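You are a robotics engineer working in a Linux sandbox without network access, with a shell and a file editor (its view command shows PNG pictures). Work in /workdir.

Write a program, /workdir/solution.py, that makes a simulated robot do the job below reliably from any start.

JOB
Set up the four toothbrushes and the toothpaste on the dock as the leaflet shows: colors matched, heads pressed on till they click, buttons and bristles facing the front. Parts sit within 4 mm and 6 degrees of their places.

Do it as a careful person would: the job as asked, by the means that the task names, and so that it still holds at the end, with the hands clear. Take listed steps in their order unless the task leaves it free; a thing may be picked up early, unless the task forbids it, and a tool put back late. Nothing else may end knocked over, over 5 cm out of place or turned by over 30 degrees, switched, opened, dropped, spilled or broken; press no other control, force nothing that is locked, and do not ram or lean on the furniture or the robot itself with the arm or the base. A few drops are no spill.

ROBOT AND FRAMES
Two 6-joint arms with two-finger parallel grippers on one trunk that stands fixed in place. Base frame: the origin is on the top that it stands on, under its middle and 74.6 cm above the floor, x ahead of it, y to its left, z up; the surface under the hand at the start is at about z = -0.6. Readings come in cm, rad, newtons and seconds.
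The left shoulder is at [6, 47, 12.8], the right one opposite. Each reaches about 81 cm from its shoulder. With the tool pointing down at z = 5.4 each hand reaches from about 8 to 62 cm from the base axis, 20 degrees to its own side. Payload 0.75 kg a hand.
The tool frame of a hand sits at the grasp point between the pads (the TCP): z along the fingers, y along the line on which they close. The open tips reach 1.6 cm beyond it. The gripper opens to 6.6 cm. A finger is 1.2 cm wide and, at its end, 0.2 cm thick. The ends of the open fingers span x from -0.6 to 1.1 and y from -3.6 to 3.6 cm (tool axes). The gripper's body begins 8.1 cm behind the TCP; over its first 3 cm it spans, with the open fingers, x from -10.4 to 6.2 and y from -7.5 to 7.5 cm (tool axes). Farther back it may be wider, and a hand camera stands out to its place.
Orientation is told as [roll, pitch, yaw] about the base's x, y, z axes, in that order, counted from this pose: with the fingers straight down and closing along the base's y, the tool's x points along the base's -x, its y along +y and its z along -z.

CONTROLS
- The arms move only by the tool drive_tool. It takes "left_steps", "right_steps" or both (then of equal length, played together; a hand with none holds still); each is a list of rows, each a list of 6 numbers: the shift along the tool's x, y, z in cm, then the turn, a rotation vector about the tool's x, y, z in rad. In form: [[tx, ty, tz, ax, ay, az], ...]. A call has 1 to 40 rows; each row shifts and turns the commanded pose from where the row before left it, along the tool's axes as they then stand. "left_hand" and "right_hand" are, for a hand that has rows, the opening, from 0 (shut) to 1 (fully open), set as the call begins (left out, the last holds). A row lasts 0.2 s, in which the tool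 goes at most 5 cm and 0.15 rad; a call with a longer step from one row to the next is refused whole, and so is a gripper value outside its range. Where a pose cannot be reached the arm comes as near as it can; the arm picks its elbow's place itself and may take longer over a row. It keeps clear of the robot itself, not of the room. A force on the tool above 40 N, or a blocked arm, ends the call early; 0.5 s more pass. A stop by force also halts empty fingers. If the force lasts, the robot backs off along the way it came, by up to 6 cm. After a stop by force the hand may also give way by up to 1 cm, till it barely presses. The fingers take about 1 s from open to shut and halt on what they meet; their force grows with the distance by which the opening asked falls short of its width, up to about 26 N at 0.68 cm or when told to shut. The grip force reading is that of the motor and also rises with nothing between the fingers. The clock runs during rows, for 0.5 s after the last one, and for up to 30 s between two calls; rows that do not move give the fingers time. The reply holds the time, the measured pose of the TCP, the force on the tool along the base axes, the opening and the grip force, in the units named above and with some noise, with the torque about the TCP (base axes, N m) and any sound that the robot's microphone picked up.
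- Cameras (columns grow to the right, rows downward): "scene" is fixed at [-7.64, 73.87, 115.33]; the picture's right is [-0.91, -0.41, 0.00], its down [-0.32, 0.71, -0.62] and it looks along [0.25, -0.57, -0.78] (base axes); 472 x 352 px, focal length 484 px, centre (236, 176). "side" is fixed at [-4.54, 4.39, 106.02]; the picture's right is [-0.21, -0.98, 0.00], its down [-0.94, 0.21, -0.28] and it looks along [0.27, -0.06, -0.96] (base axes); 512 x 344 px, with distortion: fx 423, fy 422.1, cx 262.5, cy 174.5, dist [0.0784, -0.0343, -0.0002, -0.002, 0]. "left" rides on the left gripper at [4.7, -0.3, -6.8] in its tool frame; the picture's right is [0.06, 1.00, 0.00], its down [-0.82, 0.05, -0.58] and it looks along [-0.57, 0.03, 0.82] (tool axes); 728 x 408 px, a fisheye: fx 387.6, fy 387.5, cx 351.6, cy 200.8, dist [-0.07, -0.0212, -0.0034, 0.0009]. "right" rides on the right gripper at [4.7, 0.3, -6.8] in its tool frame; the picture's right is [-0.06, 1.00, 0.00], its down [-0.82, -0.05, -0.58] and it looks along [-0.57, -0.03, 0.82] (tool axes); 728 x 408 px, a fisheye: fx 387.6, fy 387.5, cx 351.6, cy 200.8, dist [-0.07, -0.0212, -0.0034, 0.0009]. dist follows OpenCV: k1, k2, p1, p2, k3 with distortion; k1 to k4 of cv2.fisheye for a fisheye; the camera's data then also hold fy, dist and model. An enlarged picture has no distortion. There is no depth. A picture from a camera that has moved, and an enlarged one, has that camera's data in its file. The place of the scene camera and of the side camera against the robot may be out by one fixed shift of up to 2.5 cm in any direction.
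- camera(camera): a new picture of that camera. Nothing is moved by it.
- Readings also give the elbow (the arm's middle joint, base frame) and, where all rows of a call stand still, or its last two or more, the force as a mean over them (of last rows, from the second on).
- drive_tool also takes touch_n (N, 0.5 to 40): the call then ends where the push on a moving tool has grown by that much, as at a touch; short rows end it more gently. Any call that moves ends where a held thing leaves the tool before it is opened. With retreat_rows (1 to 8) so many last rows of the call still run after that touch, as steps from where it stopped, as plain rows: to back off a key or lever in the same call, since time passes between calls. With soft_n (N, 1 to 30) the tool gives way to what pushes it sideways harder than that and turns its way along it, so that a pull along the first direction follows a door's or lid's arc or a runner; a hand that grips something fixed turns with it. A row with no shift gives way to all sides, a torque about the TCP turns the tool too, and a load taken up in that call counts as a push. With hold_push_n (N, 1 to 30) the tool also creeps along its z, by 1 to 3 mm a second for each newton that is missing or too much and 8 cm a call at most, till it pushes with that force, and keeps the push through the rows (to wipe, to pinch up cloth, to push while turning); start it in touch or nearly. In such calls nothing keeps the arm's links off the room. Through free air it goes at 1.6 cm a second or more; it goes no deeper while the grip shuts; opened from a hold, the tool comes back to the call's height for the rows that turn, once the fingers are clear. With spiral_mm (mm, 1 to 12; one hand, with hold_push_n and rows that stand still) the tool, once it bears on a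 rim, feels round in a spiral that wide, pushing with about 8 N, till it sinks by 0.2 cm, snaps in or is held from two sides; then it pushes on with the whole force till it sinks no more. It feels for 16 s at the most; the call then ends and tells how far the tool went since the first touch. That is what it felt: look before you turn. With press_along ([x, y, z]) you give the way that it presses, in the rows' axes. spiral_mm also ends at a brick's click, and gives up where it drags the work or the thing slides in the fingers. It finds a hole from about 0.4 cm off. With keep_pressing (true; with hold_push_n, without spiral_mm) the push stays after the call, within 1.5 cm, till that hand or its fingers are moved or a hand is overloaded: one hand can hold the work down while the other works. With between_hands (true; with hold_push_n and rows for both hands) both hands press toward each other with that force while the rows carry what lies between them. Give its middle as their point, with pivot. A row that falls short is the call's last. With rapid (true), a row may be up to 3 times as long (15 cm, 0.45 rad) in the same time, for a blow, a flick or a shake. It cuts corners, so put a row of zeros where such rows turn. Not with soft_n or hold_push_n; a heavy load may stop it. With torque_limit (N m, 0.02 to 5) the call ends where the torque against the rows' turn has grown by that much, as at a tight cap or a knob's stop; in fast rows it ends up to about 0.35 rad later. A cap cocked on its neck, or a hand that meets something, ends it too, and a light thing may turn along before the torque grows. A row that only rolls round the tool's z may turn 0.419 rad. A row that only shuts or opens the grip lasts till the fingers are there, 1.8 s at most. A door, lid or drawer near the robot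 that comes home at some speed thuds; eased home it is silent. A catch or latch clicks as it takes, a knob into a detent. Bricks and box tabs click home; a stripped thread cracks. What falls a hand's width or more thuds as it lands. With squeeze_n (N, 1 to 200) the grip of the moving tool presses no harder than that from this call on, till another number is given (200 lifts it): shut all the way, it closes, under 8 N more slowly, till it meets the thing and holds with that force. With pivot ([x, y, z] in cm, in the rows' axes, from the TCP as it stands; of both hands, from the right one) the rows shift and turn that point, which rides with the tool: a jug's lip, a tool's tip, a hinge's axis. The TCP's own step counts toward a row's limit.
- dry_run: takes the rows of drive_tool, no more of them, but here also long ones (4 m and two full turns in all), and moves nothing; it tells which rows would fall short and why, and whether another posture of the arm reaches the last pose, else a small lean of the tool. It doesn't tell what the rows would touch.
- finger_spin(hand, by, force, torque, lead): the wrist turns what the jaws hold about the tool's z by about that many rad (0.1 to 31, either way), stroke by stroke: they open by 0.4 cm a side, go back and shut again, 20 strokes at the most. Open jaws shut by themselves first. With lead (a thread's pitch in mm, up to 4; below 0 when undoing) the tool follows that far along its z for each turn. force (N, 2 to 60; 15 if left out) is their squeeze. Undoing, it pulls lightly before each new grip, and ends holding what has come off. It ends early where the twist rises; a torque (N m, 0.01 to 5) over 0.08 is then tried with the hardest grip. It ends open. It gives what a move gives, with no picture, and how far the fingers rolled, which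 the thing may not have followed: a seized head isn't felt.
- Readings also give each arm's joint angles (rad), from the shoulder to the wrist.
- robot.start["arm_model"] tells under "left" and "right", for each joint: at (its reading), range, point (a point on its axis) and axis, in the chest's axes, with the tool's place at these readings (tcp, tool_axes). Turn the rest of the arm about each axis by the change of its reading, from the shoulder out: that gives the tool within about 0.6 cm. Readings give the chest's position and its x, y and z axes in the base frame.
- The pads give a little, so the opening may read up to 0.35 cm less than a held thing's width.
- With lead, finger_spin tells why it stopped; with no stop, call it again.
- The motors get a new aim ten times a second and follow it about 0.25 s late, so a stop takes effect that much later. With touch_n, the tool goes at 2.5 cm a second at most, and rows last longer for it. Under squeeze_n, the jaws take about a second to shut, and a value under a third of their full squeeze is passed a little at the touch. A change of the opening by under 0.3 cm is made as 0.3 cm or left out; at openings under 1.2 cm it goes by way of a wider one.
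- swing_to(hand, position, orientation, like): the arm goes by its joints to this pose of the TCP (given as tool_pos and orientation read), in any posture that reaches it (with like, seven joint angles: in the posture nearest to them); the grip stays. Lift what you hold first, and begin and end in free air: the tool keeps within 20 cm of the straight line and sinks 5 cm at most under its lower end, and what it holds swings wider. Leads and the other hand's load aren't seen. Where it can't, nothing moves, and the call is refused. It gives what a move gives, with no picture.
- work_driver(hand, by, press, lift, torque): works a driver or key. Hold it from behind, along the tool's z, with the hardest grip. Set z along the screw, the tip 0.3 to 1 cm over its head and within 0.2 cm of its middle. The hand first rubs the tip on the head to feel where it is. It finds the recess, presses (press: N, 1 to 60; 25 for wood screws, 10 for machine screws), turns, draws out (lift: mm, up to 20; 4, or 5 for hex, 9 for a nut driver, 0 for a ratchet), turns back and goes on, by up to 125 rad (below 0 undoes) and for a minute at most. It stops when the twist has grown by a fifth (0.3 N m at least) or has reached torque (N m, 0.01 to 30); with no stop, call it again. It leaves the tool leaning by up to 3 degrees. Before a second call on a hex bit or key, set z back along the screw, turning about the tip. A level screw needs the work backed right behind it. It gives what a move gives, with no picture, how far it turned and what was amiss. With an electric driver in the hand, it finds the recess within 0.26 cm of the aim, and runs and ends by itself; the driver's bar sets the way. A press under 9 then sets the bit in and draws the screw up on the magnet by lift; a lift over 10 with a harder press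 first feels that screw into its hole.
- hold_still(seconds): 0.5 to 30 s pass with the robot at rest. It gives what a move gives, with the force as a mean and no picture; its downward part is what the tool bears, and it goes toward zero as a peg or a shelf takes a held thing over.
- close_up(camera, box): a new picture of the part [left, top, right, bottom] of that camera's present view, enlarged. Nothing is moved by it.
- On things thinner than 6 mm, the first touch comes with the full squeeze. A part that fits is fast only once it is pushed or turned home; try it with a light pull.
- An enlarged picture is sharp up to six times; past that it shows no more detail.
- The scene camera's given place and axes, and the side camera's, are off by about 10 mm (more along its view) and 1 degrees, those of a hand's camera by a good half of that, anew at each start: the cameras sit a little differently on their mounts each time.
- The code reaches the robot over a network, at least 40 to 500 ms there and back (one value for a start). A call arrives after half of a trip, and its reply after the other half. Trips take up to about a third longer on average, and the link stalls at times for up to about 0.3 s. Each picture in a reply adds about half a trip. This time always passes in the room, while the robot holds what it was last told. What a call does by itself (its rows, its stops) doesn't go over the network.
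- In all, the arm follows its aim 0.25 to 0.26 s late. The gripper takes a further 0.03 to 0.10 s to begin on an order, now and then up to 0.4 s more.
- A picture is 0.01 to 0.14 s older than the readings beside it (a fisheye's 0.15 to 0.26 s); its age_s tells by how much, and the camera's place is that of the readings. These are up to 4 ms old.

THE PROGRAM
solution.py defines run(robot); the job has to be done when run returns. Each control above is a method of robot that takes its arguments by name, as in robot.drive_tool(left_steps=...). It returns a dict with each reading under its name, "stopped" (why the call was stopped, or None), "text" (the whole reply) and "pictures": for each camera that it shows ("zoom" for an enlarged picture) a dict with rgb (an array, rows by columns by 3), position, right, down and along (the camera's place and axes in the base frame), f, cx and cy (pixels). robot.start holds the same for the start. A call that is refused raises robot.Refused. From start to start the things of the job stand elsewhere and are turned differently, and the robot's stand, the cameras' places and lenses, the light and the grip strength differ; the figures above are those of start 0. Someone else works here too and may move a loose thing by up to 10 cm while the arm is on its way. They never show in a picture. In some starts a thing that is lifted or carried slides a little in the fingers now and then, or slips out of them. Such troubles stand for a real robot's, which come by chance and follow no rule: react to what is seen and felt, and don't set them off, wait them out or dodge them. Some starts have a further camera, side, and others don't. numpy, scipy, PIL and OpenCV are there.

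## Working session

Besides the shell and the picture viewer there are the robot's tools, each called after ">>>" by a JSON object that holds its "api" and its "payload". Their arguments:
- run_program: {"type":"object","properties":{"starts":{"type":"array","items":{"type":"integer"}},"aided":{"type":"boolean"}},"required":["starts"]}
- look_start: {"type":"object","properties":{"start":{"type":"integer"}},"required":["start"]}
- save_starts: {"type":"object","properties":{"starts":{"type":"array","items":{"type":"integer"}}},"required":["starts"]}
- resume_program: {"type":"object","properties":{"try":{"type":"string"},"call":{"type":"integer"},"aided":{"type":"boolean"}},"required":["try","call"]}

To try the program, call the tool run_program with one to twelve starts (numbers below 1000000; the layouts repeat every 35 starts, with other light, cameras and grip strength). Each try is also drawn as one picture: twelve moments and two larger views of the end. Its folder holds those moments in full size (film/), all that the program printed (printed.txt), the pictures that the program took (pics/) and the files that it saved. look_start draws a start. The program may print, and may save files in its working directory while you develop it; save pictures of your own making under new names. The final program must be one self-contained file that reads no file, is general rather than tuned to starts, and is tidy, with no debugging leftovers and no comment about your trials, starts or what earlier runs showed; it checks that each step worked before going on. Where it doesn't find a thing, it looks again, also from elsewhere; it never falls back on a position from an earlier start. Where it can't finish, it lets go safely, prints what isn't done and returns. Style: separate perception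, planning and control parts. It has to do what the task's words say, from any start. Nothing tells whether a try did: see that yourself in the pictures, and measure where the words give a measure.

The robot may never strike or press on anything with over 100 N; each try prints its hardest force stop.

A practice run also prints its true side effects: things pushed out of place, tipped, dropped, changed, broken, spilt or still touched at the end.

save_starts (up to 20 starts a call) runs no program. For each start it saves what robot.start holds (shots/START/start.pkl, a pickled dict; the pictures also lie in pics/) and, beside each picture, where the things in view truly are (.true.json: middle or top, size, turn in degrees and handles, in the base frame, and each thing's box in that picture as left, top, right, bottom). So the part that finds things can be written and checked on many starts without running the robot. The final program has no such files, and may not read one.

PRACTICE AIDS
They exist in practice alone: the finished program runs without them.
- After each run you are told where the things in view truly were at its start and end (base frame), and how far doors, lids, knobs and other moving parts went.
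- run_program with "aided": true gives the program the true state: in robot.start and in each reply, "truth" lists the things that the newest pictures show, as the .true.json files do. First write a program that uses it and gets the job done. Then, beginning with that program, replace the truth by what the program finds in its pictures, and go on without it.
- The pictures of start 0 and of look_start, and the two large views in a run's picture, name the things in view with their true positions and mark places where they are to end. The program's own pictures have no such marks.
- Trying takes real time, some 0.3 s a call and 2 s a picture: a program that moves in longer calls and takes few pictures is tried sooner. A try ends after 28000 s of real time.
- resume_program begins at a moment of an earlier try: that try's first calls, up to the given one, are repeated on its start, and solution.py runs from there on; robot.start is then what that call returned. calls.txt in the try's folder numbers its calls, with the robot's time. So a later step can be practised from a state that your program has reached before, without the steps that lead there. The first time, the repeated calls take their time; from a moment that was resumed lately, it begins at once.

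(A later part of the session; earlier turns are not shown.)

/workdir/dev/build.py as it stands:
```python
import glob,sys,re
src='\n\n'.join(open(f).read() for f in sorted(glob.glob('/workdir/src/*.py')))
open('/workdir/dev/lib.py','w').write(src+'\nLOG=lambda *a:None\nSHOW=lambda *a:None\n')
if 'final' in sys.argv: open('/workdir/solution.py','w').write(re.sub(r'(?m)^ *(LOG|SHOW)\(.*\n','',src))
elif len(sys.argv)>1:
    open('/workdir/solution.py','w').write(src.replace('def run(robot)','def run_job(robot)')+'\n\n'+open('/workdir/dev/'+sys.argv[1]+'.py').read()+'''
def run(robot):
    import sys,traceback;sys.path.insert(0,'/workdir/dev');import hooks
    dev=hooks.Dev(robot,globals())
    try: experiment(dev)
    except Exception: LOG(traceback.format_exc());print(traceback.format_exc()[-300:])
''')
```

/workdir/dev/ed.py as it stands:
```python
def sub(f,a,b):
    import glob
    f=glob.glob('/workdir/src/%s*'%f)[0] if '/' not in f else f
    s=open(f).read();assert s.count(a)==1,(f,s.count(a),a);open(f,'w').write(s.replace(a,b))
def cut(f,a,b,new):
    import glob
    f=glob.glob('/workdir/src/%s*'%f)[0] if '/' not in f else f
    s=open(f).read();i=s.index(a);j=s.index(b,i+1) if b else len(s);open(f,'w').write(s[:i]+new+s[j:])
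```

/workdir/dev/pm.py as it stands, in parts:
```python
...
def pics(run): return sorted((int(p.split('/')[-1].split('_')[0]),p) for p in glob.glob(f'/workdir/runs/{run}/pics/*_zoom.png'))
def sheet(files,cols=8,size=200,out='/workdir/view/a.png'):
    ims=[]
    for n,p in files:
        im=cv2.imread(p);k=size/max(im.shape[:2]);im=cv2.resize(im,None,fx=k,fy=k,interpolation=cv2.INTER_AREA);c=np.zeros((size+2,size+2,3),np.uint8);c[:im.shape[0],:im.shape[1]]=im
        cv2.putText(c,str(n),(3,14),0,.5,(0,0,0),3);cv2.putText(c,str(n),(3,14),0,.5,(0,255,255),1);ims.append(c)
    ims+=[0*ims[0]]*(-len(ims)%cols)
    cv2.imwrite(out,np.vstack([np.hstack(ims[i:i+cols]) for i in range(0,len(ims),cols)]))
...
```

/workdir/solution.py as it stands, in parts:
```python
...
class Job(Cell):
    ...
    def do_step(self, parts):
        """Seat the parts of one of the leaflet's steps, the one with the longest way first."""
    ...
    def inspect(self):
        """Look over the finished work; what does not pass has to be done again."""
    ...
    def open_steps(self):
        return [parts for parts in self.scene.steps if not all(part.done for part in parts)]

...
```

View /workdir/runs/059_start179/film.png

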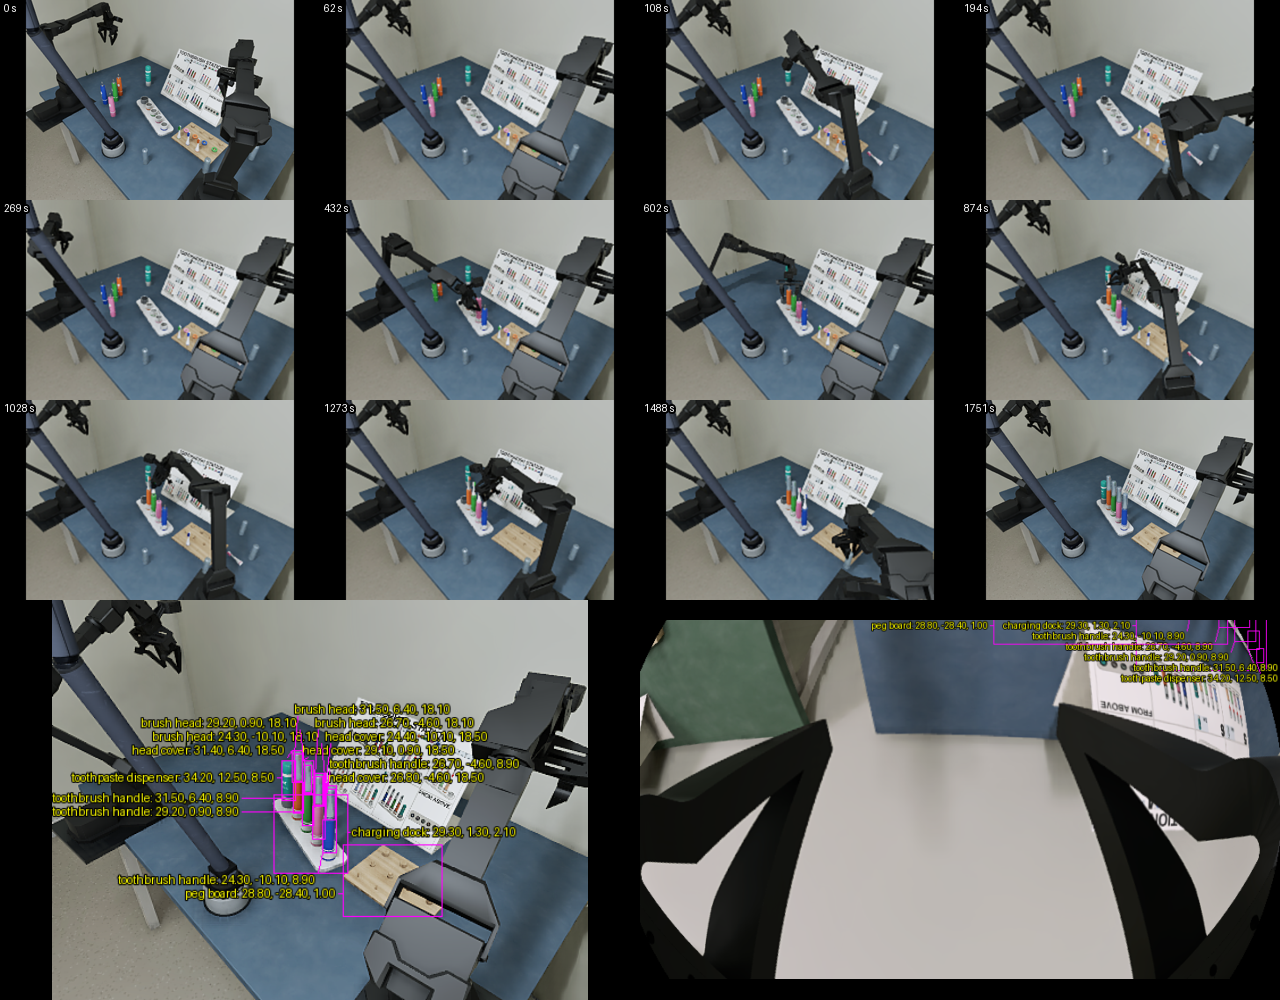

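```bash
cd /workdir; cat dev/pm.py; ls runs/059_start179/pics | tail -24
```

```text
"""pm.py RUN from to [cols] [size] [step]: montage of the program's own pictures"""
import glob,cv2,numpy as np,sys
def pics(run): return sorted((int(p.split('/')[-1].split('_')[0]),p) for p in glob.glob(f'/workdir/runs/{run}/pics/*_zoom.png'))
def sheet(files,cols=8,size=200,out='/workdir/view/a.png'):
    ims=[]
    for n,p in files:
        im=cv2.imread(p);k=size/max(im.shape[:2]);im=cv2.resize(im,None,fx=k,fy=k,interpolation=cv2.INTER_AREA);c=np.zeros((size+2,size+2,3),np.uint8);c[:im.shape[0],:im.shape[1]]=im
        cv2.putText(c,str(n),(3,14),0,.5,(0,0,0),3);cv2.putText(c,str(n),(3,14),0,.5,(0,255,255),1);ims.append(c)
    ims+=[0*ims[0]]*(-len(ims)%cols)
    cv2.imwrite(out,np.vstack([np.hstack(ims[i:i+cols]) for i in range(0,len(ims),cols)]))
if __name__=='__main__':
    a=[int(x) for x in sys.argv[2:]]+[8,200,1][len(sys.argv)-4:]
    sheet([f for f in pics(sys.argv[1]) if a[0]<=f[0]<=a[1]][::a[4]],a[2],a[3])
928_zoom.json
928_zoom.png
930_zoom.json
930_zoom.png
933_zoom.json
933_zoom.png
936_zoom.json
936_zoom.png
938_zoom.json
938_zoom.png
940_zoom.json
940_zoom.png
942_zoom.json
942_zoom.png
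944_zoom.json
944_zoom.png
946_zoom.json
946_zoom.png
951_zoom.json
951_zoom.png
953_zoom.json
953_zoom.png
955_zoom.json
955_zoom.png
```

```bash
cd /workdir/dev; cat > ends.py <<'EOF'
"""ends.py RUN: the last look at each cover and the paste"""
from pm import *
runs=sorted(glob.glob('/workdir/runs/%s_*'%sys.argv[1]))
for half in (0,1):
    files=[]
    for r in runs[6*half:6*half+6]:
        p=pics(r.split('/')[-1]);files+=[(r[-3:],f) for n,f in p[-6:]]
    if files: sheet(files,6,230,'/workdir/view/%s.png'%'ab'[half])
EOF
python3 ends.py 059
```

```text
(no output)
```

View /workdir/view/a.png

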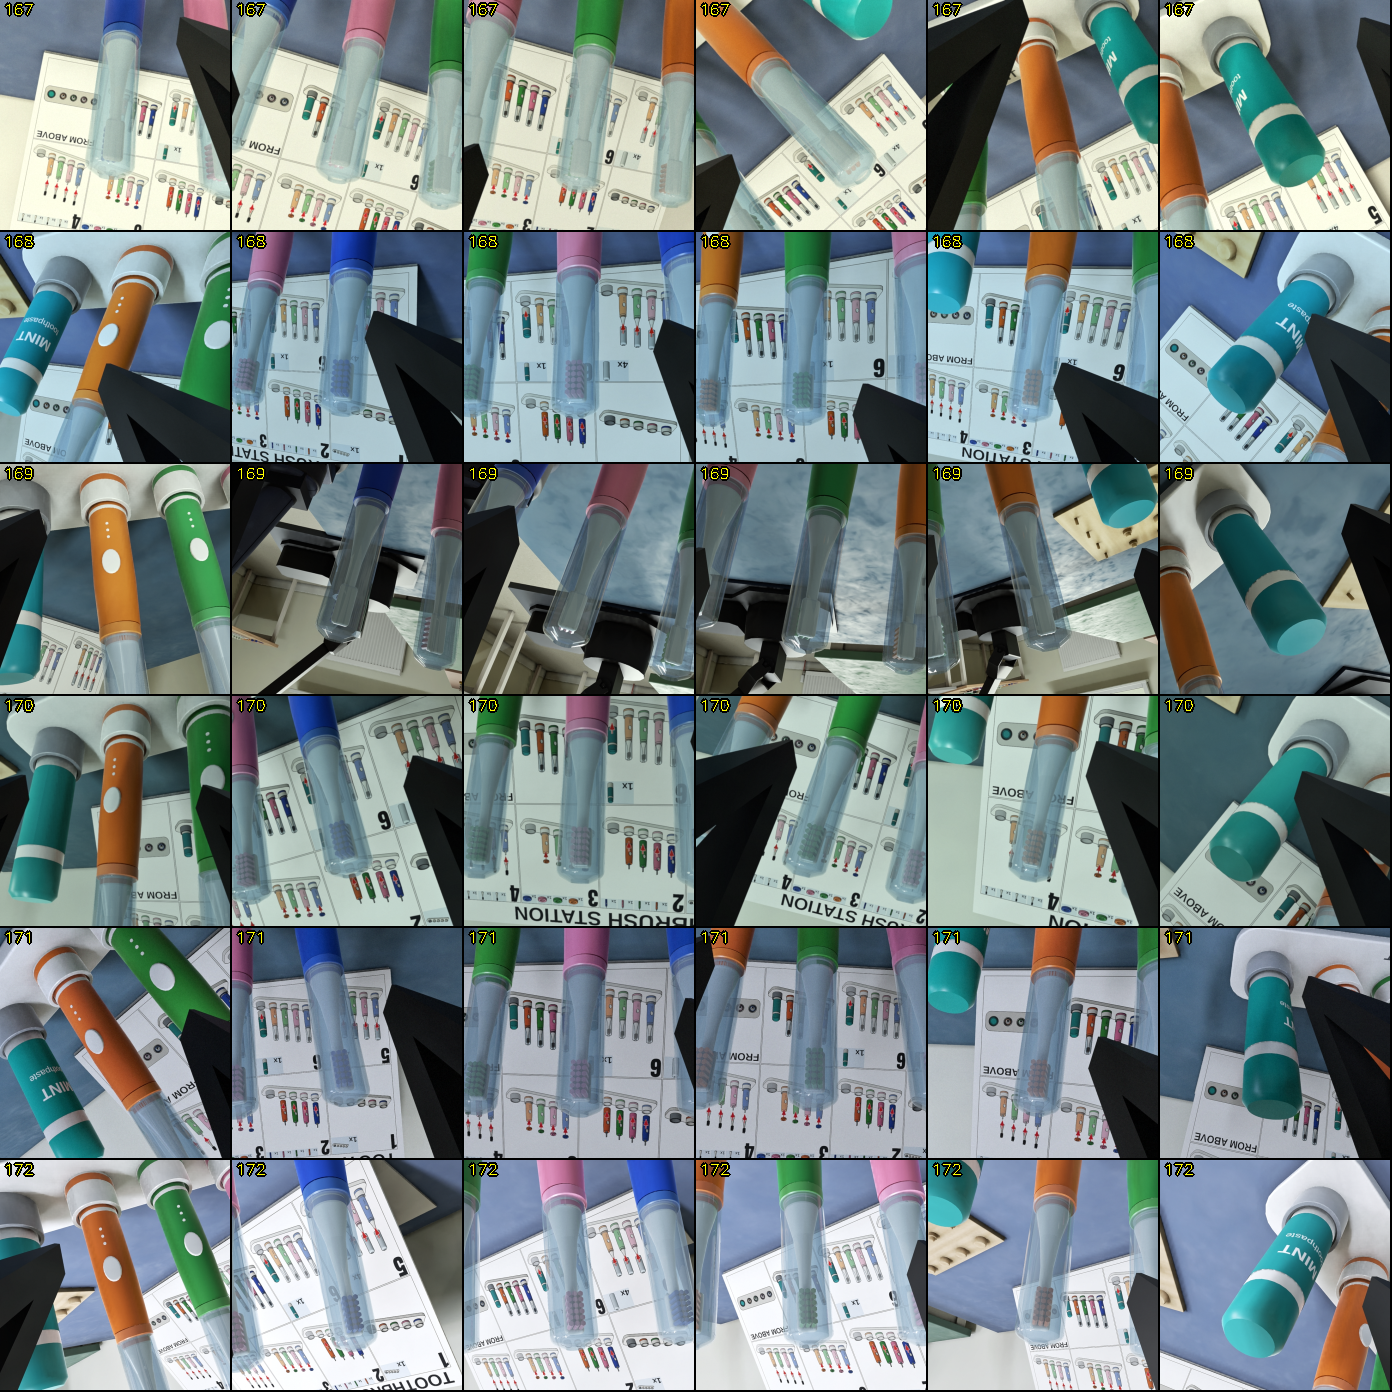

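View /workdir/view/b.png

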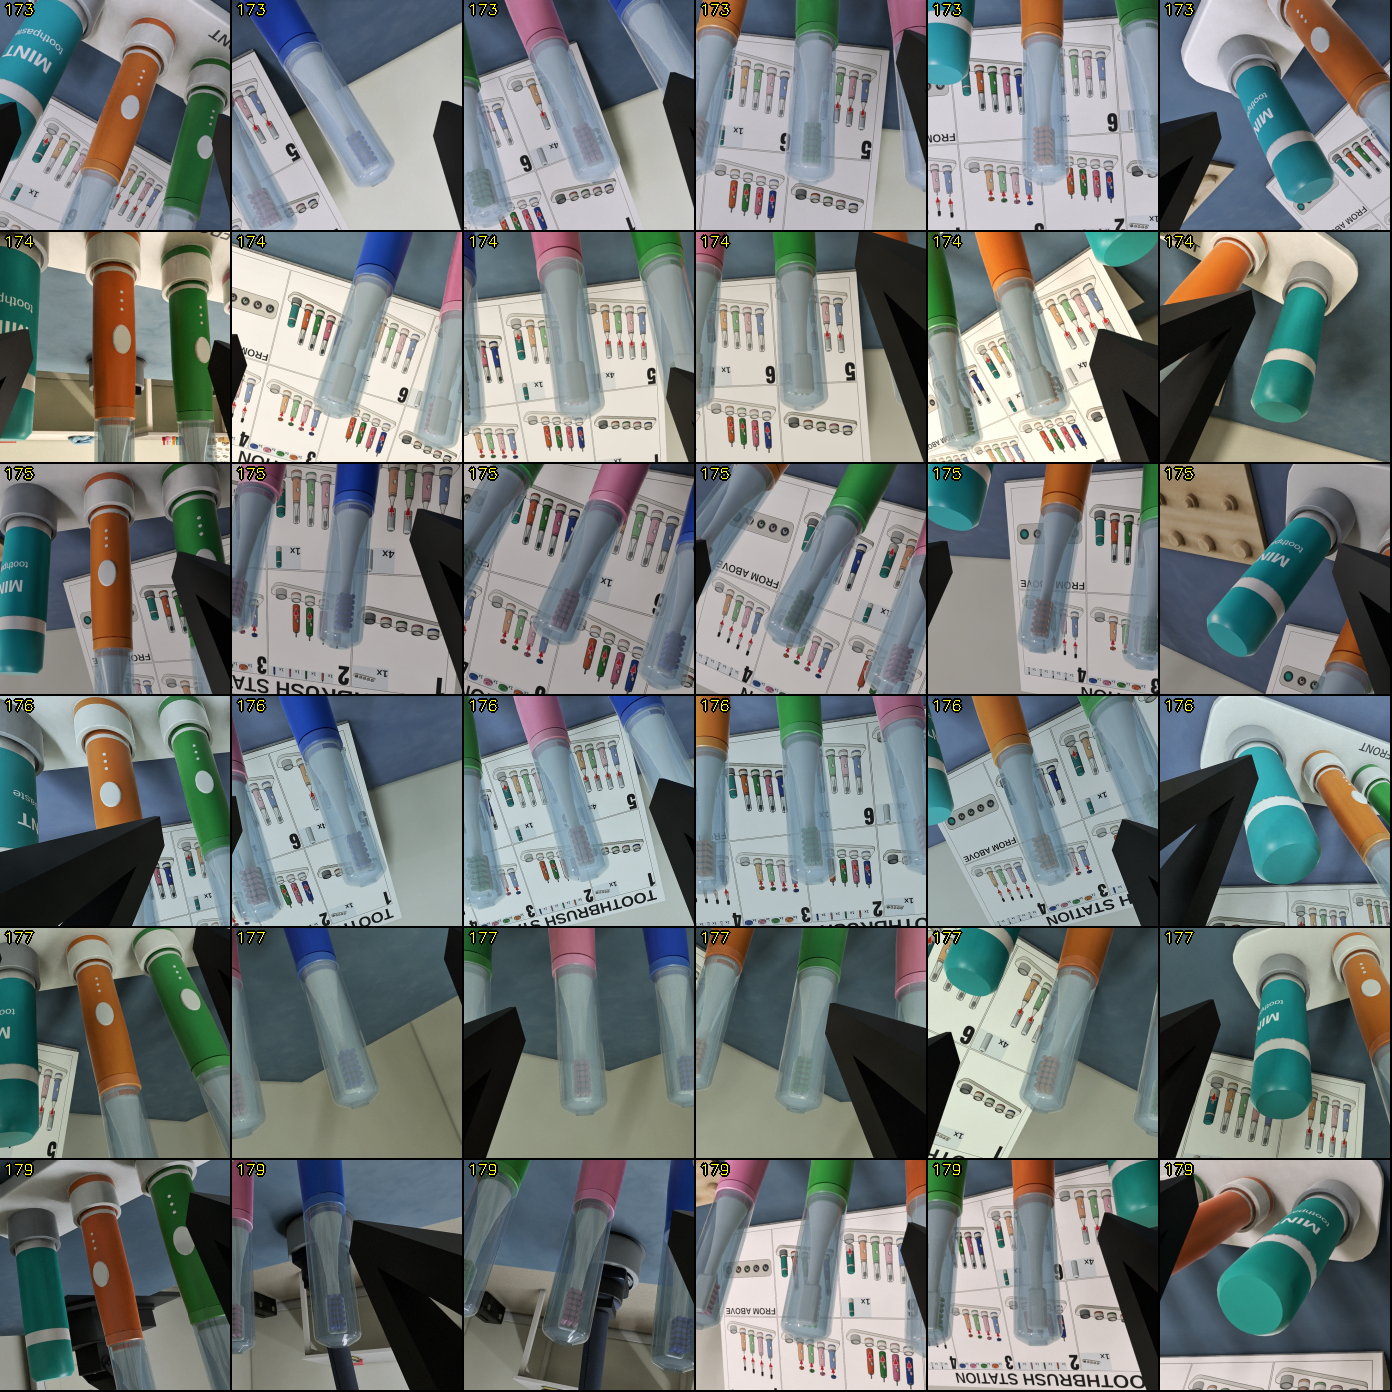

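```bash
cd /workdir/dev; python3 - <<'EOF'
from pm import *
f=[pics('059_start168')[-4],pics('059_start168')[-3],pics('059_start171')[-2],pics('059_start179')[-2]]
sheet(f,2,728)
EOF
```

```text
(no output)
```

View /workdir/view/a.png

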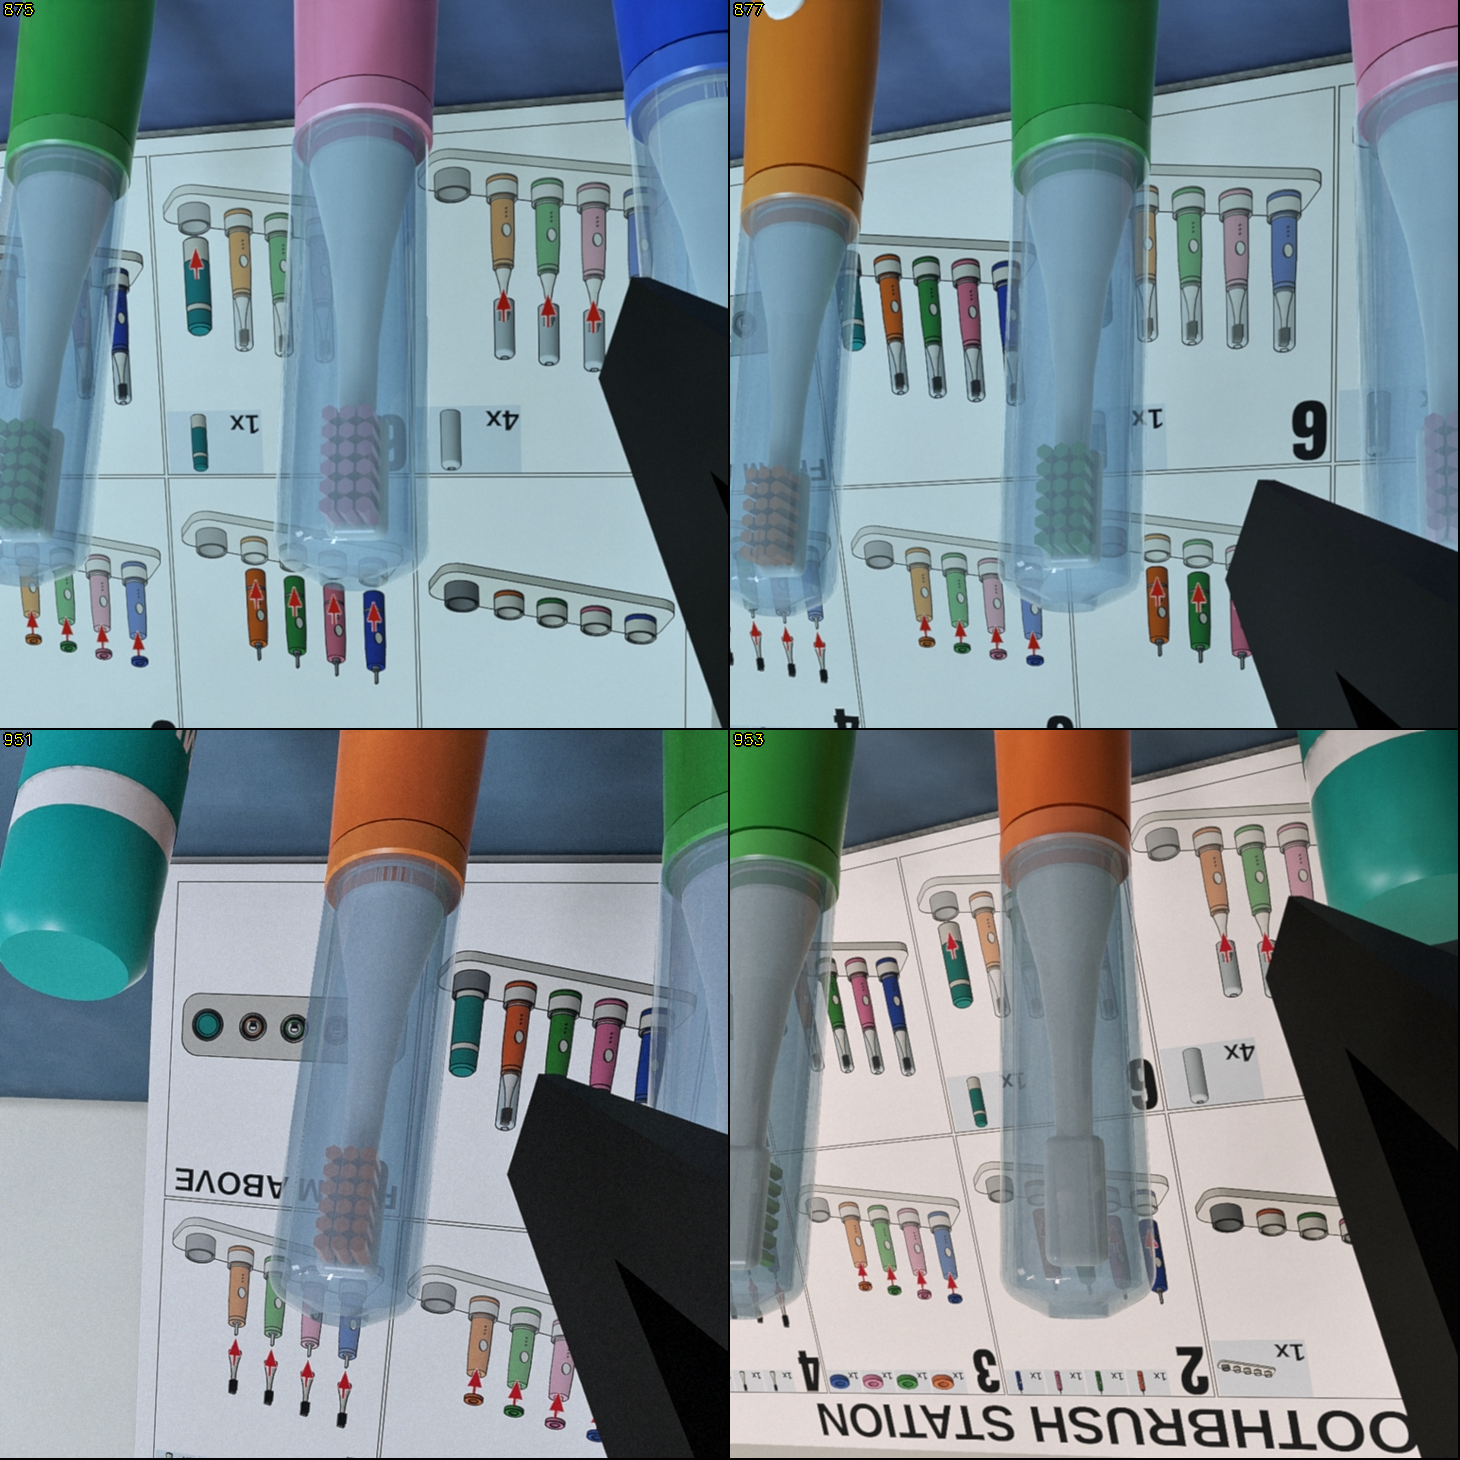

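```bash
cd /workdir; cat > /tmp/e3.py <<'EOF'
from ed import sub,cut
cut('90','''        for _ in range(4):
            while self.open_steps():''','''    def withdraw''','''        inspections_left = 4
        while self.open_steps():
            self.do_step(self.open_steps()[0])
            if inspections_left and not self.open_steps():
                inspections_left -= 1
                self.inspect()

''')
EOF
PYTHONPATH=dev python3 /tmp/e3.py && python3 dev/build.py && python3 dev/mock.py '055_start148' && python3 dev/build.py final && python3 dev/lint.py; cp solution.py dev/solution_060.py; rm -rf dev/src_060; cp -r src dev/src_060; head -30 solution.py
```

```text
blue: button +0 deg, bristles +0 deg, clicked
pink: button +0 deg, bristles -0 deg, clicked
green: button +0 deg, bristles +0 deg, clicked
orange: button +0 deg, bristles +0 deg, clicked
All parts are in their places.
055_start148 sim 942 cpu 19 {'PICK': 18, 'TWIST': 5, 'SETBACK': 0} {'handle': 1.5, 'ring': 1.0, 'head': 3.6, 'cover': 3.6, 'toothpaste': 0.6} []
unused top ['run'] twice []
unused attrs set()
unused methods []
long path 31
2478 lines; over 120: [] []
"""Set up the toothbrush station: handles, rings, heads, covers and toothpaste, in the leaflet's order.

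The file has five parts: geometry and models, perception, planning, control and the job itself.
Lengths are in cm, angles in rad.  A pose is a 4x4 matrix.  A part's frame has its origin in the
middle of its foot, z up its axis and -y toward its front (button, bristles, the dock's FRONT).
"""
from collections import deque
from contextlib import suppress
from copy import copy
from functools import cached_property

import cv2
import numpy as np
from scipy.optimize import least_squares
from scipy.sparse.csgraph import dijkstra
from scipy.spatial.transform import Rotation

cv2.setNumThreads(1)
UPWARD, LEVEL = np.array([[0, 0, 1.0], [1, 1, 0]])
DEG = np.pi / 180
RANDOM = np.random.default_rng(1)


class Setback(Exception):
    """A step did not work out; the caller looks again and tries anew."""


class Stuck(Exception):
    """More tries will not help."""
```

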